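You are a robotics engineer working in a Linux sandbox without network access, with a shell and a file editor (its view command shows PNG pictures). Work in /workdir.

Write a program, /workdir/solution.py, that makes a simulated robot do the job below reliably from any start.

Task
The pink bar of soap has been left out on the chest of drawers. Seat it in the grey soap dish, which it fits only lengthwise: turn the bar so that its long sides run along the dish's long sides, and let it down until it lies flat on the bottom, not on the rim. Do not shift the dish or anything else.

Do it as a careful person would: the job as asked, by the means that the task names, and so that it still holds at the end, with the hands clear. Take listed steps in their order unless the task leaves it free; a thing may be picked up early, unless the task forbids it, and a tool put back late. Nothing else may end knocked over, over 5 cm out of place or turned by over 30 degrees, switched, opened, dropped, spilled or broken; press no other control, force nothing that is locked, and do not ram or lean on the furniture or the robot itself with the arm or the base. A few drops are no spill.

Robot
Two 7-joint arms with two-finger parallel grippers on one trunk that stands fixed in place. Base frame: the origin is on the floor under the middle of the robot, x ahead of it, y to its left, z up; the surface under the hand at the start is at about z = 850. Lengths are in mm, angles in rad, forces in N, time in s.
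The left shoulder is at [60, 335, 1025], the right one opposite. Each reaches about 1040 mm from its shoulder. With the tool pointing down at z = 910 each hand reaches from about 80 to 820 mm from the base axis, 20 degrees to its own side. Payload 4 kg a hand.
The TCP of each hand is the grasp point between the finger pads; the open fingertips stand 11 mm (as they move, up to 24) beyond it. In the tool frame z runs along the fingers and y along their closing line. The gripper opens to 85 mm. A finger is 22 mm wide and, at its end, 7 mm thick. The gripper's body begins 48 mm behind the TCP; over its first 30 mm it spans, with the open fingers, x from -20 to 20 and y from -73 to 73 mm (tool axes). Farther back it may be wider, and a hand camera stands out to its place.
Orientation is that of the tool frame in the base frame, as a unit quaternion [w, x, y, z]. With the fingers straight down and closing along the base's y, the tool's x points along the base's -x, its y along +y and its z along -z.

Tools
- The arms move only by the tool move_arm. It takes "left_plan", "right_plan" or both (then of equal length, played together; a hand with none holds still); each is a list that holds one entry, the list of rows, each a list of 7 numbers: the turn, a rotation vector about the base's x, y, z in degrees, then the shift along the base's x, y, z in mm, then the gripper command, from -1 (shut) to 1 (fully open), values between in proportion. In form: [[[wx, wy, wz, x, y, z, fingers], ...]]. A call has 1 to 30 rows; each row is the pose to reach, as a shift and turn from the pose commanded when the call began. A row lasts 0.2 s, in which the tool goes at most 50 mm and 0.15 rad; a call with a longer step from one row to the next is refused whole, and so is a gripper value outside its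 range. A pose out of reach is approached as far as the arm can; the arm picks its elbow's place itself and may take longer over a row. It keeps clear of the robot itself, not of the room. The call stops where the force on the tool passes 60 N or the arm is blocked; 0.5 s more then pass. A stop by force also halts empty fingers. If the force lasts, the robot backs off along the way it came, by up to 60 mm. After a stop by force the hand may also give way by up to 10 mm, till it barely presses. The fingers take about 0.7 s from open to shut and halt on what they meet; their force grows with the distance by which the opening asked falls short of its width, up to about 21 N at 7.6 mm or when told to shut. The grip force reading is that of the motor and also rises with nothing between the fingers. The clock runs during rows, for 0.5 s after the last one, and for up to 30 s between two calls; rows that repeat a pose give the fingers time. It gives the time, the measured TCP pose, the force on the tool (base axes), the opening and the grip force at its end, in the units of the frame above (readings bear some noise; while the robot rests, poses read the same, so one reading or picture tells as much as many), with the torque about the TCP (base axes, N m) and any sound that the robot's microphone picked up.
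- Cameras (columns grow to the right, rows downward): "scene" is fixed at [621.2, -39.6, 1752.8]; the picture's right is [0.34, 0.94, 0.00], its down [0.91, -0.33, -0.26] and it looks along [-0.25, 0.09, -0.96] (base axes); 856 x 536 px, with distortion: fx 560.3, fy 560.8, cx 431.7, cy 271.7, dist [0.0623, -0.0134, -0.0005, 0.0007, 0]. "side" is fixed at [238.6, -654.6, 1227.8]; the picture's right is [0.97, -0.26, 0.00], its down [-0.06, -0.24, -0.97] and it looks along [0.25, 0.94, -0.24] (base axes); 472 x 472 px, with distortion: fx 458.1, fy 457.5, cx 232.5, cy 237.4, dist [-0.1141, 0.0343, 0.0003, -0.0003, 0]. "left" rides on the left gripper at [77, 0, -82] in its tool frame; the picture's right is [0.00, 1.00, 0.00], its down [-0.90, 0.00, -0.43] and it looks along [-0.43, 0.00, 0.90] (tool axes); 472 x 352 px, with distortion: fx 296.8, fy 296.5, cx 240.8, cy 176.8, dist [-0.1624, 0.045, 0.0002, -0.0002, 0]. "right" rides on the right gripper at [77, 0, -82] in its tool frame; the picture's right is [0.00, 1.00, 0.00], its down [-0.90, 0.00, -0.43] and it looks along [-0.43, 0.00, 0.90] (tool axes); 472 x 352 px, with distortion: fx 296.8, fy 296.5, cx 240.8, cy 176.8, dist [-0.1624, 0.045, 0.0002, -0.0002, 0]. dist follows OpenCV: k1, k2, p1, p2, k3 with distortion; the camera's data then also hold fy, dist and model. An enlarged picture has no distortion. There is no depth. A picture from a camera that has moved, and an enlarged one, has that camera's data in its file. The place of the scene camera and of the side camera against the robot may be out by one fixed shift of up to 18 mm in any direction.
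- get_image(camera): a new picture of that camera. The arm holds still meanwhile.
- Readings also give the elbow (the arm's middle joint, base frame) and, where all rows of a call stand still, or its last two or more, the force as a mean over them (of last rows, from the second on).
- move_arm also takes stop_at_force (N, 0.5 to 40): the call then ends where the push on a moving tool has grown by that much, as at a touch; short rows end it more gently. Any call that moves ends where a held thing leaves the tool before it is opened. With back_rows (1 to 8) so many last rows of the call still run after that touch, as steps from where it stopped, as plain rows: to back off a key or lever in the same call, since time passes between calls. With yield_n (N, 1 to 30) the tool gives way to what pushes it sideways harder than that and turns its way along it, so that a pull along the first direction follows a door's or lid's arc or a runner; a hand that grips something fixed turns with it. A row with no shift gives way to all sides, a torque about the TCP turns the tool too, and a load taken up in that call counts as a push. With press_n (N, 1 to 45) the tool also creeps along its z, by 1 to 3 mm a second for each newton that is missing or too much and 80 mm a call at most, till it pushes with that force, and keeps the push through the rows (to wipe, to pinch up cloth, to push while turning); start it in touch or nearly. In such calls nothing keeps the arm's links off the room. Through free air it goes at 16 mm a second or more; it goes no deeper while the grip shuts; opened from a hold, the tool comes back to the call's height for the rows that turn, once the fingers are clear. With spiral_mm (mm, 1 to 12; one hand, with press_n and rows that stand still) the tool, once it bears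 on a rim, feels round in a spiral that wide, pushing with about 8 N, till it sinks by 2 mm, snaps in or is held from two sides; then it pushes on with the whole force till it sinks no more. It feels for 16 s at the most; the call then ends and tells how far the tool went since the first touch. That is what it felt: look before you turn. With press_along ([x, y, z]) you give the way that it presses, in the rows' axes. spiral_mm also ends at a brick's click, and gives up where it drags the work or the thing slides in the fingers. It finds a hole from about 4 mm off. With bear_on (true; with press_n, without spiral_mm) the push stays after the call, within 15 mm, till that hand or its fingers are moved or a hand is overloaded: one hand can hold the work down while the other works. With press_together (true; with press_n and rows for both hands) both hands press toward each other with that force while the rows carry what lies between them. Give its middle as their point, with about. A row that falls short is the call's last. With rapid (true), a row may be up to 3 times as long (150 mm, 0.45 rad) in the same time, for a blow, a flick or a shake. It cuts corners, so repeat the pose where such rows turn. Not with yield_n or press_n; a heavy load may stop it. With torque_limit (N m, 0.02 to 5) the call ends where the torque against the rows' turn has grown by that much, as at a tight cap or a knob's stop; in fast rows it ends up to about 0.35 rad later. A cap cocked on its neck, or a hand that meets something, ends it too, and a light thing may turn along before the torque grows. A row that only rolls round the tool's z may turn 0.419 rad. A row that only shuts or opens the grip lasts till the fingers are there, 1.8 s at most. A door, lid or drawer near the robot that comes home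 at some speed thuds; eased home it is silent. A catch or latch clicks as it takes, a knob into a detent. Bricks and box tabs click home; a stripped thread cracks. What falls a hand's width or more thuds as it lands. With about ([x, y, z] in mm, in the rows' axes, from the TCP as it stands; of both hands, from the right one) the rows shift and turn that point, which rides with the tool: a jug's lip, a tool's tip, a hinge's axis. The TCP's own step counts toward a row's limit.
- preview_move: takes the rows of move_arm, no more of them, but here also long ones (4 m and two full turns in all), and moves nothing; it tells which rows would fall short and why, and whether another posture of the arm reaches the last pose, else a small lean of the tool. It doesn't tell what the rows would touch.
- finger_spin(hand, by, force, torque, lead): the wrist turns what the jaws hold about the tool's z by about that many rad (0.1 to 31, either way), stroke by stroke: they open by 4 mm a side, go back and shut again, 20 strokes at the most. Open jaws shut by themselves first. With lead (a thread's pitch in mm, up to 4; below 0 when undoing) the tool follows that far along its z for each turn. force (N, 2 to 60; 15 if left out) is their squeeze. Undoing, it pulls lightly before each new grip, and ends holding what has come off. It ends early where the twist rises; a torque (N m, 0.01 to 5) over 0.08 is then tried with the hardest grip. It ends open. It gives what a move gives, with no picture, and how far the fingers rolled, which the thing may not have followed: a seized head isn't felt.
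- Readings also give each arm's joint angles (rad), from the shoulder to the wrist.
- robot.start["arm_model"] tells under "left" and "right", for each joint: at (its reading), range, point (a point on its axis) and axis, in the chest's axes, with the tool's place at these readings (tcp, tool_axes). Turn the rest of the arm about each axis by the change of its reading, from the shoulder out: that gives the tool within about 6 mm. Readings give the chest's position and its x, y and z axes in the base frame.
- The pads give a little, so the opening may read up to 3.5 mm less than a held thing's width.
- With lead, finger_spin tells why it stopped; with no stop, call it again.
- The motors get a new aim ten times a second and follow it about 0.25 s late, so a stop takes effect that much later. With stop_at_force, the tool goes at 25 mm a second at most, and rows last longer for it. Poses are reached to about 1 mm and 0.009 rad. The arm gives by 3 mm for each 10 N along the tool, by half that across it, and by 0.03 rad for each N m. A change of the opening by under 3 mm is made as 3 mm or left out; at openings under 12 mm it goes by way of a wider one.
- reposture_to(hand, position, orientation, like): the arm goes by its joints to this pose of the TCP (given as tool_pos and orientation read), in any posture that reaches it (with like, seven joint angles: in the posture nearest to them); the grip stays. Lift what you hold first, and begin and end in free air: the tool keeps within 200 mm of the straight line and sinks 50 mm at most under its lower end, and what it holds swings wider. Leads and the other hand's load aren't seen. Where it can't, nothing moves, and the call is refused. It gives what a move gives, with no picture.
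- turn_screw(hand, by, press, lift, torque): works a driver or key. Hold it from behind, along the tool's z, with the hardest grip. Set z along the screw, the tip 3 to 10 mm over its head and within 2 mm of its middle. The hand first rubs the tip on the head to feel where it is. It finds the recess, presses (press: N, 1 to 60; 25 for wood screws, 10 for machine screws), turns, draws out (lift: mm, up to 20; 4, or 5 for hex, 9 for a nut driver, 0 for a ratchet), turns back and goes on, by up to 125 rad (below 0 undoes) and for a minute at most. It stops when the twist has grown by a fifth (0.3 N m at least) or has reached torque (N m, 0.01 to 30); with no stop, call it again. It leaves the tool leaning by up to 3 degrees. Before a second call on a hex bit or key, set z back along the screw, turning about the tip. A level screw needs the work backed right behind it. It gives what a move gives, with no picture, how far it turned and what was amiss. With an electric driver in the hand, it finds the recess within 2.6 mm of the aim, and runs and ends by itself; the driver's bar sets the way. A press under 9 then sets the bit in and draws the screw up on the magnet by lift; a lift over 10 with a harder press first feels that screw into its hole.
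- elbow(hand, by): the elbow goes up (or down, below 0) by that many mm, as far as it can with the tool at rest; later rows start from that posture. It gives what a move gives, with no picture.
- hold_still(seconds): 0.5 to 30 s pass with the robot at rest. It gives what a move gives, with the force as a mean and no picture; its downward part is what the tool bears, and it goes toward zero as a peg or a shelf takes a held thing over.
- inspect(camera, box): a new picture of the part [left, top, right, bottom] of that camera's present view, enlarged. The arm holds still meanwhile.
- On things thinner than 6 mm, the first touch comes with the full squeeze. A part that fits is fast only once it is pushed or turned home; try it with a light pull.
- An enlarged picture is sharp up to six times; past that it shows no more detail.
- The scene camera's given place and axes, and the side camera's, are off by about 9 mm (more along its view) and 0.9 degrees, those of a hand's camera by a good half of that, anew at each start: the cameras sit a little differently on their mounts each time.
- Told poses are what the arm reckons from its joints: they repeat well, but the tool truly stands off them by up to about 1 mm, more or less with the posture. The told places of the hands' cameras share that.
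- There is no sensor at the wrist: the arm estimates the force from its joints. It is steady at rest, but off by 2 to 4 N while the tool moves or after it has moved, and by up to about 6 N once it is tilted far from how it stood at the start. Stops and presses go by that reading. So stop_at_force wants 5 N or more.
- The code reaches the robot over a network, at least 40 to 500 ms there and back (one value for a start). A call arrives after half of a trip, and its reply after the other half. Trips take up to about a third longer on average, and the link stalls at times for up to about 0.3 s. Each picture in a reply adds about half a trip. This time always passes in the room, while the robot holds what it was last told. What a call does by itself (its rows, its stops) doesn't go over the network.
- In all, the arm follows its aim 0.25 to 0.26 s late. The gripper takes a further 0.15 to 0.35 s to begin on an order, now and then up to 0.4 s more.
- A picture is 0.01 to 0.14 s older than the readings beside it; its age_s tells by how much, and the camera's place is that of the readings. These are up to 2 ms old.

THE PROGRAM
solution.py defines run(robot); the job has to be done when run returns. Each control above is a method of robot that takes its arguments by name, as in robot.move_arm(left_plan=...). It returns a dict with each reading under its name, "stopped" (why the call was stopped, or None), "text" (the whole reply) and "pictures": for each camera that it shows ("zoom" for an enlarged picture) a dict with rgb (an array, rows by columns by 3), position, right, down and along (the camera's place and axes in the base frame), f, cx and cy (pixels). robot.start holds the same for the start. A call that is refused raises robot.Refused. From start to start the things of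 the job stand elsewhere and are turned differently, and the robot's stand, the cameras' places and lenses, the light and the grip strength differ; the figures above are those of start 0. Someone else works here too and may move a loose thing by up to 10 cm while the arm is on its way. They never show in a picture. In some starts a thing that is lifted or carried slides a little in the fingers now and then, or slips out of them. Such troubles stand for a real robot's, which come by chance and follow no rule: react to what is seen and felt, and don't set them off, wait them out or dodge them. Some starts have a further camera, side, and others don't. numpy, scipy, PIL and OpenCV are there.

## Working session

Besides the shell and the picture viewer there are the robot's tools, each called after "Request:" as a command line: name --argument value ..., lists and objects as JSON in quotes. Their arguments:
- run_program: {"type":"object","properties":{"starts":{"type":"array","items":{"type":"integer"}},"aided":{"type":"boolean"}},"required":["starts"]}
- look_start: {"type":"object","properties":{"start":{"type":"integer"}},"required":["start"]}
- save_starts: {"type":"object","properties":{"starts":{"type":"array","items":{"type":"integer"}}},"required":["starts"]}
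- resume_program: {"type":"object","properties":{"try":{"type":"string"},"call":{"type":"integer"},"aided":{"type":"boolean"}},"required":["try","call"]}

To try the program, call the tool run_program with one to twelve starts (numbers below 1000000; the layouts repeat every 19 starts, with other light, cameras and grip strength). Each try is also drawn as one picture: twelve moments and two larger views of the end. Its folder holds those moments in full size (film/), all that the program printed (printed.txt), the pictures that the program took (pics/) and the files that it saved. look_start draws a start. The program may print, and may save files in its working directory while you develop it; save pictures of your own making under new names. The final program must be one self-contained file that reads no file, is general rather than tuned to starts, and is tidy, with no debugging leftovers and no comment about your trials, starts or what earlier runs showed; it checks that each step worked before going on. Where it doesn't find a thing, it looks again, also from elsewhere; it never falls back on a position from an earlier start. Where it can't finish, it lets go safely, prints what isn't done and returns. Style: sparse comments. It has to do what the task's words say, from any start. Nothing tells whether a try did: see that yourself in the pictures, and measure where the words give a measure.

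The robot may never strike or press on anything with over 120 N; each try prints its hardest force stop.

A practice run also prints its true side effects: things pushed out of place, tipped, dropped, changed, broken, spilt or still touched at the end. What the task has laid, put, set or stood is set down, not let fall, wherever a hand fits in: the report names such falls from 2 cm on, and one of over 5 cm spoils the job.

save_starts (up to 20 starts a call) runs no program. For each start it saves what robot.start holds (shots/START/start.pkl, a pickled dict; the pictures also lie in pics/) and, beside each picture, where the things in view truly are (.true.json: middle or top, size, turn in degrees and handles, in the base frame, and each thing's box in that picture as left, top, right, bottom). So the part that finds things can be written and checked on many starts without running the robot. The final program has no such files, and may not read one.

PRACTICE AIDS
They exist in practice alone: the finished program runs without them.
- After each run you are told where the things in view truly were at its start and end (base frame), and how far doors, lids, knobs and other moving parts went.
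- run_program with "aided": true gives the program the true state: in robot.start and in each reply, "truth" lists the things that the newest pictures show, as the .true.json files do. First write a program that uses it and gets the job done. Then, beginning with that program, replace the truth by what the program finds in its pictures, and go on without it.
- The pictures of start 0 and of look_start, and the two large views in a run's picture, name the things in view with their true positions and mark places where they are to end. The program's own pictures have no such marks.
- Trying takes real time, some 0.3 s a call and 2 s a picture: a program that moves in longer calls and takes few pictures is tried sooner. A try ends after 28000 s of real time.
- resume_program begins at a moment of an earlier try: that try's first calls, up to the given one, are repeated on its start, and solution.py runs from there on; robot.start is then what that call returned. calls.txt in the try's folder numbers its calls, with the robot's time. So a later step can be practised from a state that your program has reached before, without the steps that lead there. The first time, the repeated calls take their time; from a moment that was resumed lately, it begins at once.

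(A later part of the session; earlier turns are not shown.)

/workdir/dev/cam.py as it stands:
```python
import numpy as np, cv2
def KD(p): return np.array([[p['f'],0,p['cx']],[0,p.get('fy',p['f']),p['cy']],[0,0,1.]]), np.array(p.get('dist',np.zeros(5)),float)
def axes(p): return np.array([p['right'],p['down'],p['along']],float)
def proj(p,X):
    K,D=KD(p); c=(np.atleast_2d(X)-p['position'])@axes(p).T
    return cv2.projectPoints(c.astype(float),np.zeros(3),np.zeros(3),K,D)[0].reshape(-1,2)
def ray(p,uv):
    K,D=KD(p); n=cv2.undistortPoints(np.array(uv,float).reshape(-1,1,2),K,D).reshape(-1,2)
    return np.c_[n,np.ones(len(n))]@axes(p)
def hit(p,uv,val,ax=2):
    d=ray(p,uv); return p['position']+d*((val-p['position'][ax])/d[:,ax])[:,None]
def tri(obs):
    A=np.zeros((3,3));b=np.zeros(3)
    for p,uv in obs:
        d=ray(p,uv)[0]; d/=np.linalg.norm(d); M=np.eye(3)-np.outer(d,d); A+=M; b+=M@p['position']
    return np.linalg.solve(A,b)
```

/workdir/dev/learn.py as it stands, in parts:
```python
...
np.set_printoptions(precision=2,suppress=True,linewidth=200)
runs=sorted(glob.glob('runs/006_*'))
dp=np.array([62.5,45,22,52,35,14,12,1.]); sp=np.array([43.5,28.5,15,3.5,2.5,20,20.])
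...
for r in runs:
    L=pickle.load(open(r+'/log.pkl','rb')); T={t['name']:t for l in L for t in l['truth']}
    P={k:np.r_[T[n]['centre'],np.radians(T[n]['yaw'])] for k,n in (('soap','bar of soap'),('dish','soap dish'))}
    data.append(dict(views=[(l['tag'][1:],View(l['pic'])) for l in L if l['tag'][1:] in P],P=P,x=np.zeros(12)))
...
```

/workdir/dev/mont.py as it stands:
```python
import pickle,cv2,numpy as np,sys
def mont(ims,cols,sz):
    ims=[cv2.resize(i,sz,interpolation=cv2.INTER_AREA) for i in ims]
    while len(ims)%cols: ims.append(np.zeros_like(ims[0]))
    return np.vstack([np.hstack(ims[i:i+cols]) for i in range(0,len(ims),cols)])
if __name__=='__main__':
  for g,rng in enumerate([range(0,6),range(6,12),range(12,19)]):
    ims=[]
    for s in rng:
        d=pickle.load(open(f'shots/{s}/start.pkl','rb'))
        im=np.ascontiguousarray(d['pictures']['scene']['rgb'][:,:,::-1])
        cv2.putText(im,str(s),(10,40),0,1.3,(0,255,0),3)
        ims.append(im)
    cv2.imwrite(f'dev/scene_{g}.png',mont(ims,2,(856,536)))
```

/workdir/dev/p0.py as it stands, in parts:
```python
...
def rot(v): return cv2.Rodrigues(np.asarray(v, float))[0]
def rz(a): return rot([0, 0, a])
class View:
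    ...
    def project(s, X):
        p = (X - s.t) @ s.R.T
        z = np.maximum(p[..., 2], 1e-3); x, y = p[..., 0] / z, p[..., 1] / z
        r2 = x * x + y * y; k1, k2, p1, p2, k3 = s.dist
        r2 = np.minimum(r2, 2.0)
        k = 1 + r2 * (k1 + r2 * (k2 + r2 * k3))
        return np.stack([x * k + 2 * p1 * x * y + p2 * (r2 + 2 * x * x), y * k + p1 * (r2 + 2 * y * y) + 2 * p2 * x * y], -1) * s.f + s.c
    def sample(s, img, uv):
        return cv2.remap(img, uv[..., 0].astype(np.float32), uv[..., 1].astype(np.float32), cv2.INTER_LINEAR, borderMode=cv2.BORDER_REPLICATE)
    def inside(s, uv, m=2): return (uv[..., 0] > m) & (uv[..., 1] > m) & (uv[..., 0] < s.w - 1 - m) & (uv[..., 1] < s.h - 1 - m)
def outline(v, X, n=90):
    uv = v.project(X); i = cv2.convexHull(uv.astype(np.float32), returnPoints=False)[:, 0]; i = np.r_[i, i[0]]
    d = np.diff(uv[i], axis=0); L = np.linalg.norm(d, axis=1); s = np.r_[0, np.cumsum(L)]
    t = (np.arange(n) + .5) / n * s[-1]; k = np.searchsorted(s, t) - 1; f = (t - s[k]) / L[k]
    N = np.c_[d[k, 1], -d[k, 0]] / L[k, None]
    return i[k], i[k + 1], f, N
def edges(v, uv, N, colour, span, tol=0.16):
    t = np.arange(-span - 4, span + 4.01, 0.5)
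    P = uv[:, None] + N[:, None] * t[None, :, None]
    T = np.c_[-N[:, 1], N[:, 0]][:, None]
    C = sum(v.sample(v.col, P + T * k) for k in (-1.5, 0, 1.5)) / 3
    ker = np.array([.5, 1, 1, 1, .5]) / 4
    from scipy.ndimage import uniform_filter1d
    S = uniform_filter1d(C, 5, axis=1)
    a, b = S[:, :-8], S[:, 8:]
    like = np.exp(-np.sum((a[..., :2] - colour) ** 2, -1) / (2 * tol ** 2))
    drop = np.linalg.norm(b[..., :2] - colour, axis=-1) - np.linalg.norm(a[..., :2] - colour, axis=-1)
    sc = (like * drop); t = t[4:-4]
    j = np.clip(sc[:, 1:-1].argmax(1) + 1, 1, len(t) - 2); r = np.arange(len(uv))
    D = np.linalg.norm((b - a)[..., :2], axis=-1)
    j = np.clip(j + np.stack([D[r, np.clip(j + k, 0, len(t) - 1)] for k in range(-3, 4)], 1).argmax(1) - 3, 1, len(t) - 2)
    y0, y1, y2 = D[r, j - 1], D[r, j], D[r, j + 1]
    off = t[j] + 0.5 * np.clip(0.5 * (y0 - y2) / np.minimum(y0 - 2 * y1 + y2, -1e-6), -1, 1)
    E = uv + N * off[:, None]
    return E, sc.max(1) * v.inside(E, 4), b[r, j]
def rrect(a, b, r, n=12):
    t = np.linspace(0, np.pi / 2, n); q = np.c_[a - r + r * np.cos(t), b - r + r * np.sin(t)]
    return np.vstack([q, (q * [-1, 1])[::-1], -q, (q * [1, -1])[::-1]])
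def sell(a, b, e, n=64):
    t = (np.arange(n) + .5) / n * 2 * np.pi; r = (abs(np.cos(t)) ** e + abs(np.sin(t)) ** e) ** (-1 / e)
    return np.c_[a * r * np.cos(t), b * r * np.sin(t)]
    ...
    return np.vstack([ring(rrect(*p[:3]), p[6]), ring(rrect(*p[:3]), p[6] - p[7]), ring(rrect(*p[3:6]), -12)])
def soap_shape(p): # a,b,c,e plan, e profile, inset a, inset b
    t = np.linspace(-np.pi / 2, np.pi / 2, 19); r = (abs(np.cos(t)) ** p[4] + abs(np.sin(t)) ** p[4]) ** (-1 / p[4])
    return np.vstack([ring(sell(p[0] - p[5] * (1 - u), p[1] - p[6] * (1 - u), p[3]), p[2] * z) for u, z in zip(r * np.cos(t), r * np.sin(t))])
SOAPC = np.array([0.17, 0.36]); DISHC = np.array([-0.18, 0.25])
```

View /workdir/dev/m.png

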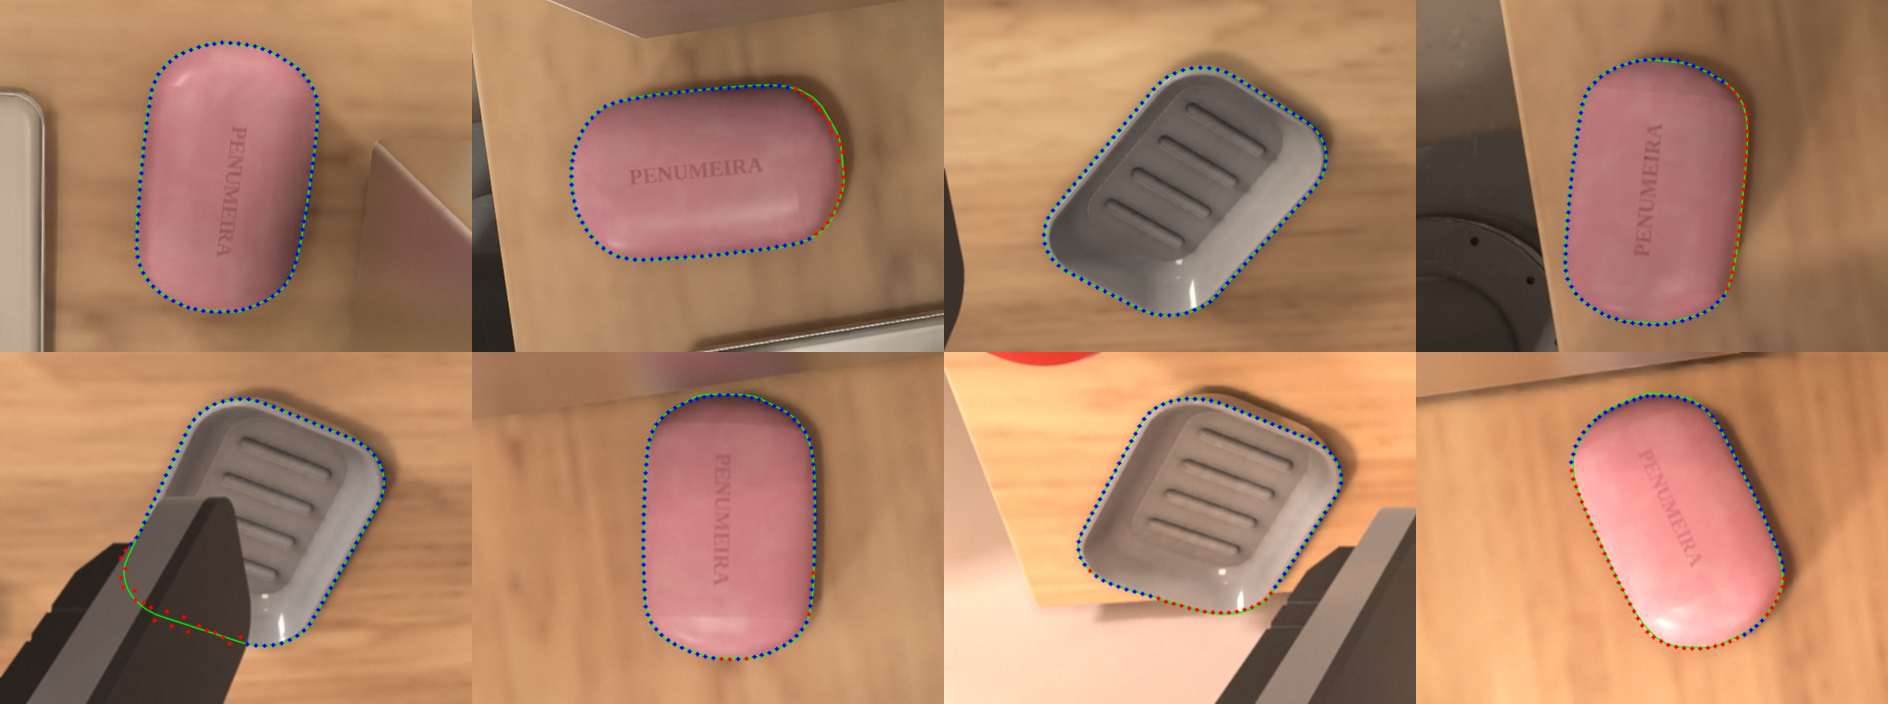

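```bash
cd /workdir; python3 - <<'E'
import re
s=open('dev/p0.py').read()
i=s.index('def soap_shape'); j=s.index('SOAPC')
s=s[:i]+'''def soap_shape(p): # a,b,c,e section,x0,e cap y,e cap z
    t = np.linspace(0, np.pi / 2, 9); out = []
    for u in np.sin(t) ** (2 / 2.3):
        u = min(u, .9995)
        q = sell(p[1] * (1 - u ** p[5]) ** (1 / p[5]), p[2] * (1 - u ** p[6]) ** (1 / p[6]), p[3], 48)
        for sg in (-1, 1): out.append(np.c_[np.full(len(q), sg * (p[4] + (p[0] - p[4]) * u)), q])
    return np.vstack(out)
'''+s[j:]
open('dev/p0.py','w').write(s)
E
cat > dev/learn2.py <<'E'
import pickle,glob,sys,re
from p0 import *
from scipy.optimize import least_squares
np.set_printoptions(precision=2,suppress=True,linewidth=200)
sp=np.array([43.5,28.5,15,3.,25,2.3,2.5])
V=[]
def add(run,idx):
    L=pickle.load(open(run+'/log.pkl','rb'))
    for i in idx(L):
        l=L[i]; t=next((t for t in l['truth'] if t['name']=='bar of soap'),None)
        if t is None: continue
        v=View(l['pic']); V.append(dict(v=v,c=np.array(t['centre']),yaw=np.radians(t['yaw']),x=np.zeros(6),tilt=t['tilt']))
for r in sorted(glob.glob('runs/006_*')): add(r,lambda L:[i for i,l in enumerate(L) if l['tag'][1:]=='soap'])
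add('runs/002_start0',lambda L:[8]); add('runs/003_start7',lambda L:[0,1]); add('runs/005_start7',lambda L:[14,15,1,2,6,8])
def world(D,x,S): return S@(rot(x[:3]/57.3)@rz(D['yaw'])).T+D['c']+x[3:]
for D in V:
    v=D['v']; m=np.linalg.norm(v.col[...,:2]-SOAPC,axis=-1)<.15; m=cv2.morphologyEx(m.astype(np.uint8),cv2.MORPH_OPEN,np.ones((5,5)))
    n,lab,st,ce=cv2.connectedComponentsWithStats(m); k=1+st[1:,4].argmax()
    d=(ce[k]-v.project(D['c']))*((D['c']-v.t)@v.R[2])/v.f
    if 'dist' not in v.pic: D['x'][3:]=d@v.R[:2]
def res(D,x,S):
    i,j,f,N,E,w,sc=D['obs']; X=world(D,x,S); X=X[i]*(1-f[:,None])+X[j]*f[:,None]
    return np.r_[w*np.sum((D['v'].project(X)-E)*N,1)/sc/0.3,x[:3]/(15 if D['tilt'] else .4),x[3:]/6]
for it,span in enumerate((8,6,4,3,2,1.5,1.5,1.5,1.5)):
    S=soap_shape(sp)
    for D in V:
        v=D['v']; X=world(D,D['x'],S); i,j,f,N=outline(v,X); sc=v.f[0]/((X.mean(0)-v.t)@v.R[2])
        E,s,b=edges(v,v.project(X[i]*(1-f[:,None])+X[j]*f[:,None]),N,SOAPC,span*sc)
        D['obs']=(i,j,f,N,E,(s>.12)*1.,sc)
    if it<3:
        for D in V: D['x']=least_squares(lambda x:res(D,x,S),D['x'],loss='cauchy',f_scale=span).x
    else:
        def F(z):
            S=soap_shape(z[:7])
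            return np.concatenate([res(D,z[7+6*n:13+6*n],S) for n,D in enumerate(V)]+[(z[:7]-sp)/2,[(z[0]-43.5)/.3]])
        z=least_squares(F,np.concatenate([sp]+[D['x'] for D in V]),loss='cauchy',max_nfev=5).x
        sp=z[:7]
        for n,D in enumerate(V): D['x']=z[7+6*n:13+6*n]
        print(sp)
ims=[];S=soap_shape(sp)
for D in V[-9:]:
    v=D['v'];o=D['obs']
    print(D['x'],D['tilt'],np.degrees(np.arccos(rot(D['x'][:3]/57.3)[2,2])),np.median(abs(res(D,D['x'],S)))*.3)
    im=np.ascontiguousarray(v.rgb[:,:,::-1]); h=cv2.convexHull(v.project(world(D,D['x'],S)).astype(np.float32))
    cv2.polylines(im,[(h*16).astype(int)],True,(0,255,0),1,cv2.LINE_AA,4)
    for e,w in zip(o[4],o[5]): cv2.circle(im,tuple((e*16).astype(int)),20,(255,0,0) if w else (0,0,255),-1,cv2.LINE_AA,4)
    ims.append(im[:352] if im.shape[0]<400 else im[100:452])
from mont import mont
cv2.imwrite('dev/m.png',mont([ims[k] for k in (0,6,7,8)],4,(472,352)))
E
time python3 dev/learn2.py
```

```text
[44.77 28.51 14.99  2.97 24.57  1.72  2.85]
[44.28 28.48 14.84  3.12 22.59  2.06  3.41]
[44.45 28.4  15.22  3.04 21.81  2.18  3.19]
[44.32 28.4  15.22  3.05 21.74  2.17  3.35]
[44.36 28.36 14.9   3.11 21.62  2.18  3.54]
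[44.3  28.16 13.73  3.18 21.63  2.21  4.18]
[  0.06  -0.56   0.08   2.19 -14.33  -5.15] 0 0.564355494650097 0.0
[-2.44  2.16 -0.08 -0.45  6.3  -6.66] 0 3.26176140175177 0.12692355739974856
[-3.29  1.77 -0.21 -0.49  5.21 -5.58] 0 3.737573393149695 0.0930616518576481
[-0.07  6.82 -0.61 -3.32  3.28 -6.89] 0 6.824274885705771 0.042984477556582
[ -0.69   3.93  -0.5    9.83   8.5  -14.53] 0 3.9904290095951676 0.10676409602189903
[ 3.77 -3.14  0.01 -5.45  1.64 -6.44] 11 4.907491372567695 0.10117599245486654
[ 5.19 -4.15  0.07 -4.36  0.36 -4.91] 11 6.644384290581285 0.0
[-22.    -1.13   0.27   9.48   6.27 -11.13] 27 22.02704269695587 0.0
[-15.82 -15.09 -16.35   5.24  -7.4   -5.59] 18 21.783230897601754 0.0
real	0m7.060s
user	0m8.623s
sys	0m0.124s
```

View /workdir/dev/m.png

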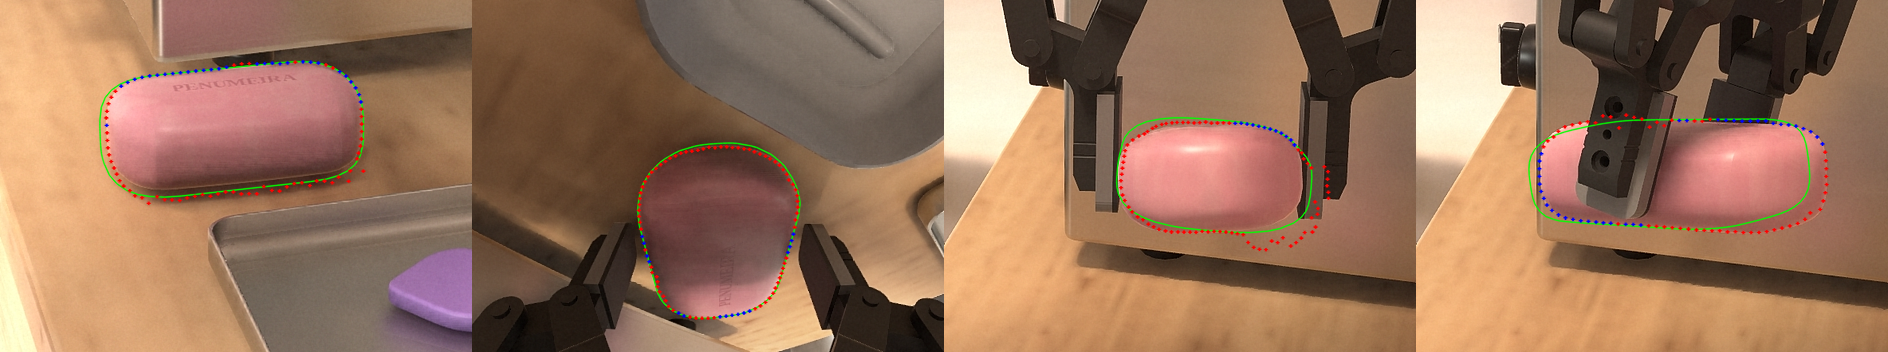

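```bash
cd /workdir; cat > dev/ch.py <<'E'
import pickle
from p0 import *
from mont import mont
L=pickle.load(open('runs/005_start7/log.pkl','rb')); M=pickle.load(open('runs/003_start7/log.pkl','rb'))
ims=[]
for l in (L[2],L[11],M[1]):
    v=View(l['pic']); print(v.wood)
    f=lambda a,lo,hi: cv2.applyColorMap(np.clip((a-lo)/(hi-lo)*255,0,255).astype(np.uint8),cv2.COLORMAP_TURBO)
    ims+= [v.rgb[:,:,::-1],f(v.col[...,0],-.3,.5),f(v.col[...,1],-.2,.5),f(v.col[...,0]+v.col[...,1],-.2,.8)]
cv2.imwrite('dev/m.png',mont([np.ascontiguousarray(i) for i in ims],4,(400,298)))
E
python3 dev/ch.py
```

```text
[ 0.27270794 -0.30253252]
[ 0.29731044 -0.35106683]
[ 0.30136773 -0.35827535]
```

View /workdir/dev/m.png

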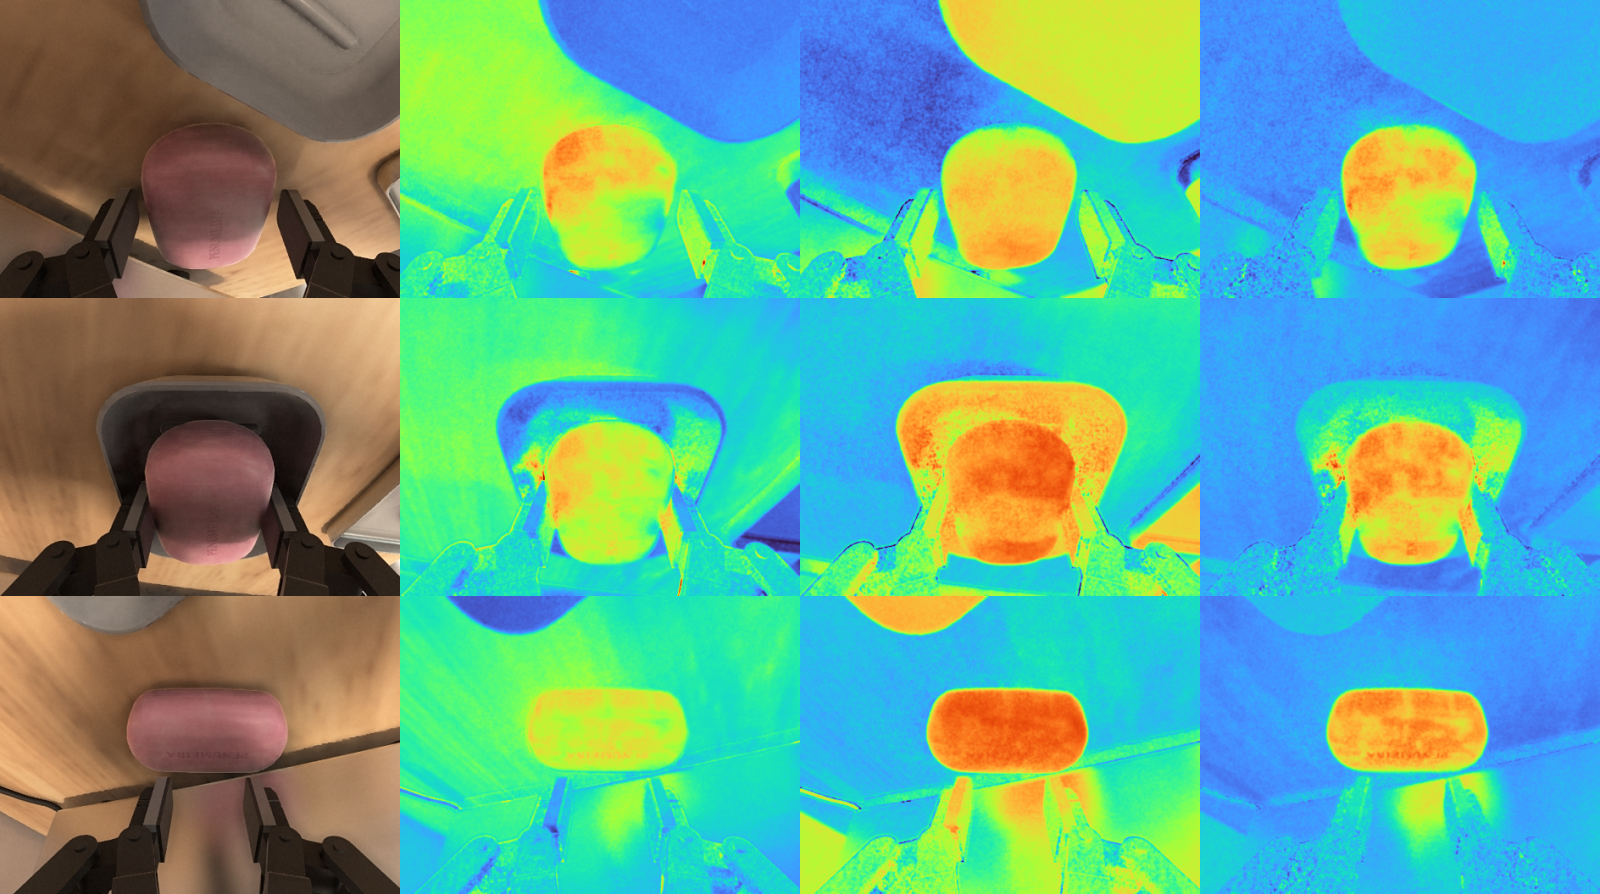

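```bash
cd /workdir; python3 - <<'E'
s=open('dev/p0.py').read()
i=s.index('def edges'); j=s.index('def rrect')
s=s[:i]+'''from scipy.ndimage import gaussian_filter1d
def edges(v, uv, N, colour, span):
    tint = v.col[..., 0] + v.col[..., 1] if colour[0] > 0 else v.col[..., 1] - v.col[..., 0]
    img = np.dstack([tint, np.log(v.rgb.astype(np.float32) + 12)])
    t = np.arange(-span - 8, span + 8.01, 0.5); r = np.arange(len(uv))
    P = uv[:, None] + N[:, None] * t[None, :, None]
    T = np.c_[-N[:, 1], N[:, 0]][:, None]
    C = sum(v.sample(img, P + T * k) for k in (-2, -1, 0, 1, 2)) / 5
    drop = -gaussian_filter1d(C[..., 0], 4, axis=1, order=1) * 10
    drop[:, abs(t) > span + 2] = 0
    G = gaussian_filter1d(C[..., 1:], 1.5, axis=1, order=1)
    mean = G.mean(-1, keepdims=True)
    sharp = np.linalg.norm(G - 0.7 * mean, axis=-1)
    j = drop.argmax(1); strength = drop[r, j]
    j = np.clip((sharp * np.exp(-0.5 * ((t - t[j, None] - 0.5) / 2.0) ** 2)).argmax(1), 1, len(t) - 2)
    y0, y1, y2 = sharp[r, j - 1], sharp[r, j], sharp[r, j + 1]
    off = t[j] + 0.5 * np.clip(0.5 * (y0 - y2) / np.minimum(y0 - 2 * y1 + y2, -1e-6), -1, 1)
    E = uv + N * off[:, None]
    return E, strength * v.inside(E, 4), None
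'''+s[j:]
open('dev/p0.py','w').write(s)
s=open('dev/learn2.py').read()
s=s.replace("(s>.12)*1.","(s>.08)*(v.sample(v.rgb[...,0],(E+N*4)[None])[0]>60)*(v.sample(v.rgb[...,0],(E-N*4)[None])[0]>60)*1.").replace("[(z[0]-43.5)/.3]","[(z[0]-43.5)/.1,(z[2]-15)/.1]").replace("m=np.linalg.norm(v.col[...,:2]-SOAPC,axis=-1)<.15","m=(v.col[...,0]+v.col[...,1]>.3)&(v.rgb[...,0]>60)").replace(",[14,15,1,2,6,8]",",[14,15,1,2,6,8]").replace("(8,6,4,3,2,1.5,1.5,1.5,1.5)","(8,8,6,4,3,2,1.5,1.5,1.5,1.5,1.5,1.5)").replace("it<3","it<5").replace("x[:3]/(15 if D['tilt'] else .4),x[3:]/6","x[:3]/(15 if D['tilt'] else .1),x[3:]/10")
open('dev/learn2.py','w').write(s)
E
time python3 dev/learn2.py
```

```text
[44.75 28.41 14.88  3.08 24.2   1.7   3.14]
[44.44 28.5  14.97  3.14 21.81  2.08  3.27]
[44.44 28.36 14.89  3.2  21.56  2.16  3.51]
[44.55 28.35 14.88  3.1  21.32  2.22  3.52]
[44.43 28.33 14.81  3.15 21.36  2.2   3.64]
[44.48 28.32 14.83  3.14 21.35  2.2   3.58]
[44.48 28.32 14.83  3.14 21.35  2.2   3.58]
[-7.7   0.04 -0.01  3.82 -7.68 -7.17] 0 7.702346774856088 0.11607787752092484
[-4.86  2.76 -0.02 -0.52  6.06 -6.34] 0 5.585288182872161 0.10352228128218179
[-4.28  2.34 -0.01 -0.5   5.13 -5.71] 0 4.8817696201480505 0.07554739436413586
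[ -0.     0.01  -0.01  -6.01   8.76 -12.5 ] 0 0.01092835364808172 0.0
[ -0.     0.02  -0.02   8.05  31.2  -30.53] 0 0.023459099584000446 0.0038385743433789203
[ 4.21 -2.81  0.03 -5.59  1.88 -7.19] 11 5.0670038541673685 0.1501792041096309
[ 3.21 -2.99 -0.18 -5.41  2.   -5.88] 11 4.387508309164903 0.11803335119179448
[-21.62  -8.59   1.15   4.24  34.43 -27.03] 27 23.266634496837487 0.08548434267713753
[-24.16 -10.98 -21.61  12.12 -25.75   3.96] 18 26.371926454475965 0.09789212056076609
real	0m6.704s
user	0m8.113s
sys	0m0.112s
```

View /workdir/dev/m.png

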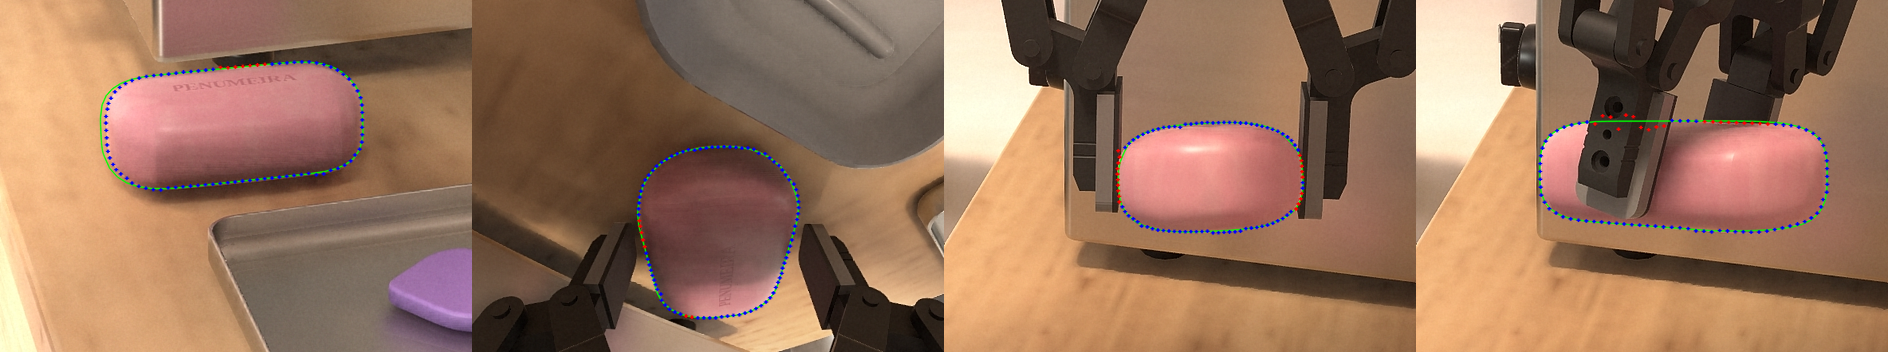

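```bash
cd /workdir; python3 - <<'E'
s=open('dev/learn2.py').read()
s=s.replace("V=[]\n","""V=[]
XS=np.array([0,14,22,27,32,36,39,41.5,43,43.5])
def soap_shape(p):
    out=[]
    for k,x in enumerate(XS):
        q=sell(p[1+k],p[11+k],p[0],48)
        for sg in (-1,1): out.append(np.c_[np.full(len(q),sg*x+1e-3*sg),q])
    return np.vstack(out)
sc_=(1-(np.clip(XS-22,0,21.3)/21.5)**2.4)**(1/2.4)
sp=np.r_[3,28.5*sc_-XS*.002,15*sc_-XS*.002]; NS=len(sp)
""")
s=s.replace("z[:7]","z[:NS]").replace("7+6*n:13+6*n","NS+6*n:NS+6+6*n").replace("[(z[0]-43.5)/.1,(z[2]-15)/.1]","[(z[1]-28.5)/.02,(z[11]-15)/.02]")
s=s.replace("x[:3]/(15 if D['tilt'] else .1),x[3:]/10]","x[:3]/(15 if D['tilt'] else .1),x[3:]/20]").replace("return np.r_[w*np.sum((D['v'].project(X)-E)*N,1)/sc/0.3,","r=w*np.sum((D['v'].project(X)-E)*N,1)/sc/0.3; r=r/(1+r*r)**.25\n    return np.r_[r,").replace(",loss='cauchy',f_scale=span","").replace(",loss='cauchy'","").replace("1.5,1.5,1.5,1.5,1.5,1.5","2,2,2,2,2,2").replace("print(sp)","pass")
s=s.replace("ims=[];","print(sp[0]);print(XS);print(sp[1:11]);print(sp[11:]);ims=[];")
open('dev/learn3.py','w').write(s)
E
time python3 dev/learn3.py
```

```text
2.550558995749388
[ 0.  14.  22.  27.  32.  36.  39.  41.5 43.  43.5]
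[28.48 28.14 27.75 27.31 25.85 22.86 19.28 14.31  9.85  7.65]
[14.99 14.56 14.38 15.12 14.58 13.82 12.67 11.14  8.91  8.14]
[ -0.09  -0.04   0.02   7.59   4.03 -13.3 ] 0 0.09893799618351434 0.1255117070424996
[ 0.    0.09 -0.11 -0.9   5.1  -5.24] 0 0.09368286843680998 0.09006900860814802
[ 0.05  0.11 -0.11 -0.89  4.22 -4.79] 0 0.12206658450194491 0.08277363766476102
[-0.    0.01 -0.01 -3.19  1.4  -4.04] 0 0.010622967233284734 0.0
[ -0.01   0.02  -0.01  10.25   2.61 -10.19] 0 0.023876944105809744 0.0
[ 2.71 -2.34 -0.03 -3.93  0.37 -3.93] 11 3.578017654092082 0.10213667389840952
[ 1.15 -1.14 -0.6  -4.1   0.79 -4.39] 11 1.6172954989332515 0.11267124932246536
[-25.17  -5.93  -4.17  15.79 -37.56  10.95] 27 25.855125138979783 0.10941944818132289
[-13.93  -5.93   7.34   6.83  12.9  -16.05] 18 15.124874356845979 0.053748365843030096
real	0m17.029s
user	0m20.855s
sys	0m0.124s
```

```bash
cd /workdir; python3 - <<'E'
import pickle,cv2,numpy as np
L=pickle.load(open('runs/005_start7/log.pkl','rb'))
a=L[6]['pic']['rgb'][190:360,130:400,::-1]; b=L[8]['pic']['rgb'][190:360,100:430,::-1]
cv2.imwrite('dev/m.png',cv2.resize(np.hstack([a,b]),None,fx=2.6,fy=2.6,interpolation=cv2.INTER_CUBIC))
for i in (6,8): print({k:v for k,v in L[i]['pic'].items() if k!='rgb'},L[i]['last']['right_orientation'])
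E
```

```text
{'position': array([ 586.6, -510.7, 1288.2]), 'right': array([0.9688, 0.248 , 0.    ]), 'down': array([ 0.1063, -0.4154, -0.9034]), 'along': array([-0.224 ,  0.8752, -0.4288]), 'f': 1854.0, 'cx': 110.0, 'cy': 200.8, 'age_s': 0.109} [0.06, 0.762, -0.641, 0.068]
{'position': array([ 586.6, -510.7, 1288.2]), 'right': array([0.9688, 0.248 , 0.    ]), 'down': array([ 0.1063, -0.4154, -0.9034]), 'along': array([-0.224 ,  0.8752, -0.4288]), 'f': 1854.0, 'cx': 110.0, 'cy': 200.8, 'age_s': 0.122} [0.175, 0.959, -0.219, -0.043]
```

View /workdir/dev/m.png

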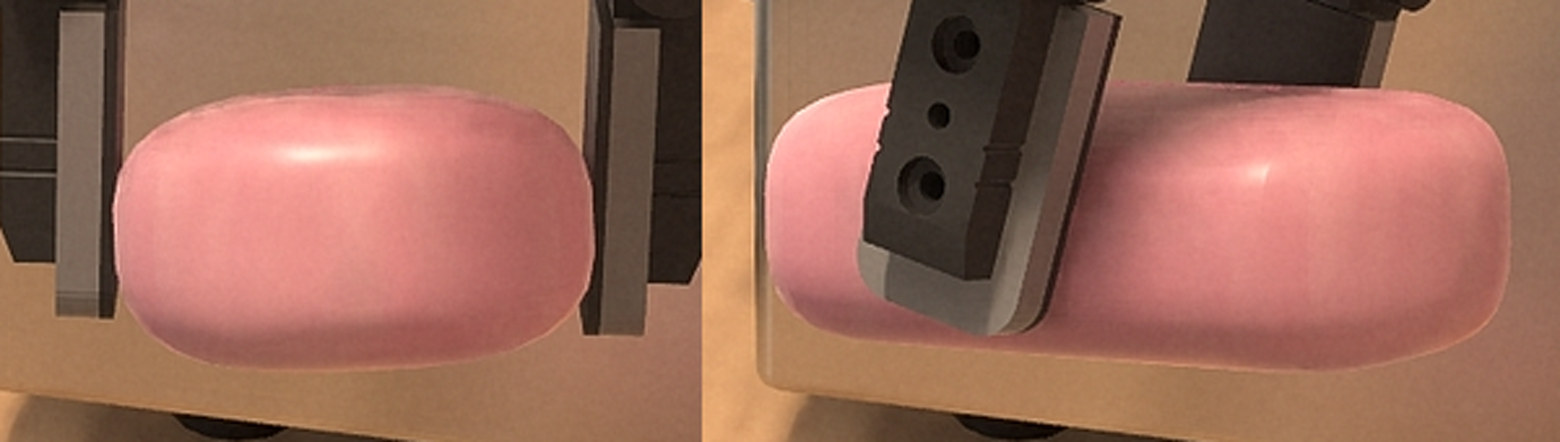

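```bash
cd /workdir; cat > dev/a_head.py <<'E'
"""Seat the pink bar of soap lengthwise in the grey soap dish.

Lengths are in mm and angles in rad, in the robot's base frame. A pose is (place, rotation matrix).
"""
import itertools

import cv2
import numpy as np
from scipy.ndimage import binary_fill_holes, distance_transform_edt, gaussian_filter1d
from scipy.spatial.transform import Rotation

DEG = np.pi / 180
UP = np.array([0.0, 0.0, 1.0])
DOWN = np.diag([-1.0, 1.0, -1.0])
TOP = 850.0
OVEN_DEPTH, OVEN_WIDTH, OVEN_FOOT, OVEN_TOP = 330.0, 430.0, TOP + 15, TOP + 255
RIM, RIBS = TOP + 24, TOP + 9
CAMERA_PLACE = np.array([77.0, 0.0, -82.0])
CAMERA_AXIS = np.array([-0.43, 0.0, 0.903])


class Setback(Exception):
    """A step did not work out: look again and plan anew."""


def rot(v):
    return Rotation.from_rotvec(v).as_matrix()


def rotvec(R):
    return Rotation.from_matrix(R).as_rotvec()


def yawed(angle):
    return rot(np.multiply.outer(angle, UP))


def unit(v):
    return v / np.maximum(np.linalg.norm(v, axis=-1, keepdims=True), 1e-9)


def swing(a, b):
    """Rotation vector of the shortest turn from direction a to direction b."""
    a, b = unit(a), unit(b)
    return unit(np.cross(a, b)) * np.arccos(np.clip(np.sum(a * b, -1, keepdims=True), -1, 1))


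def lean_and_yaw(R):
    lean = swing(UP, R[:, 2])
    flat = rot(-lean) @ R
    return lean, np.arctan2(flat[1, 0], flat[0, 0])


def wrap(angle, period=2 * np.pi):
    return (angle + period / 2) % period - period / 2


def placed(points, pose):
    return points @ np.swapaxes(pose[1], -1, -2) + np.asarray(pose[0])[..., None, :]


def compose(a, b):
    return a[0] + a[1] @ b[0], a[1] @ b[1]


def inverse(pose):
    return -pose[1].T @ pose[0], pose[1].T

E
cat > dev/c_room.py <<'E'

# ---------------------------------------------------------------- clearance

def fingertip(width):
    """How far the fingertips stand beyond the TCP at this opening."""
    return np.sqrt(57.5 ** 2 - (width / 2 - 5.5) ** 2) - 33


def finger_points(width):
    """Corners of the finger on the tool's +y side, from the pad's tip up to the knuckle."""
    inner, tip = width / 2, fingertip(width)
    corners = [(7, inner, tip), (7, inner + 7, tip), (11, inner, tip - 3), (11, inner + 7, tip - 3),
               (8, inner + 14, tip - 6), (11, inner, tip - 38), (11, inner + 23, tip - 25),
               (14, inner + 32, tip - 44), (19, inner + 14, tip - 48), (15, 61 + width / 7, -72)]
    return np.array([(s * x, y, z) for x, y, z in corners for s in (-1, 1)])


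def hand_spheres(width):
    """The hand as rows of (x, y, z, radius) in the tool frame; radius 0 marks the fingers."""
    finger = finger_points(width)
    fingers = np.pad(np.vstack([finger, finger * [1, -1, 1]]), ((0, 0), (0, 1)))
    wrist = [(0, 0, -z, 43) for z in range(-0 + 100, 260, 15)] + [(0, 0, -265, 52), (0, 0, -310, 68)]
    plug_box = [(-58, y, z, 6) for y in (-13, 13) for z in (-76, -104)]
    cameras = [(80, 0, -88, 22)] + [(72, y, -145, 20) for y in (-30, 0, 30)]
    return np.vstack([fingers, wrist, plug_box, cameras])

E
python3 - <<'E'
import pickle,cv2,numpy as np,sys
sys.path.insert(0,'/workdir/dev')
exec(open('/workdir/dev/a_head.py').read()+open('/workdir/dev/c_room.py').read())
from cam import proj,axes
def pose(l):
    q=l['last']['right_orientation']; return np.array(l['last']['right_tool_pos']),Rotation.from_quat(q[1:]+q[:1]).as_matrix()
L=pickle.load(open('/workdir/runs/002_start0/log.pkl','rb'));M=pickle.load(open('/workdir/runs/005_start7/log.pkl','rb'));K=pickle.load(open('/workdir/runs/003_start7/log.pkl','rb'))
ims=[]
for l,w,tipuv in ((L[4],85,None),(L[6],85,(1124-944,818-472)),(L[7],0,(1598-1416,828-472)),(M[12],54,None)):
    P=pose(l); S=hand_spheres(w); X=placed(S[:,:3],P); uv=proj(l['pic'],X)
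    if l is L[4]: uv+=np.array([300,755-472])-proj(l['pic'],P[0]+P[1]@[0,-46,11])[0]
    if tipuv: uv+=np.array(tipuv)-proj(l['pic'],P[0]+P[1]@[0,0,fingertip(w)])[0]
    d=(X-l['pic']['position'])@axes(l['pic'])[2]
    im=cv2.resize(np.ascontiguousarray(l['pic']['rgb'][:,:,::-1]),None,fx=1.5,fy=1.5)
    for u,r,z in zip(uv,S[:,3],d): cv2.circle(im,tuple((u*1.5).astype(int)),max(2,int(1.5*r*l['pic']['f']/z)),(0,255,0),1)
    ims.append(im[:600,50:560] if l is not L[4] else im[:600,130:640])
cv2.imwrite('/workdir/dev/m.png',np.hstack(ims[:3]))
E
```

```text
(no output)
```

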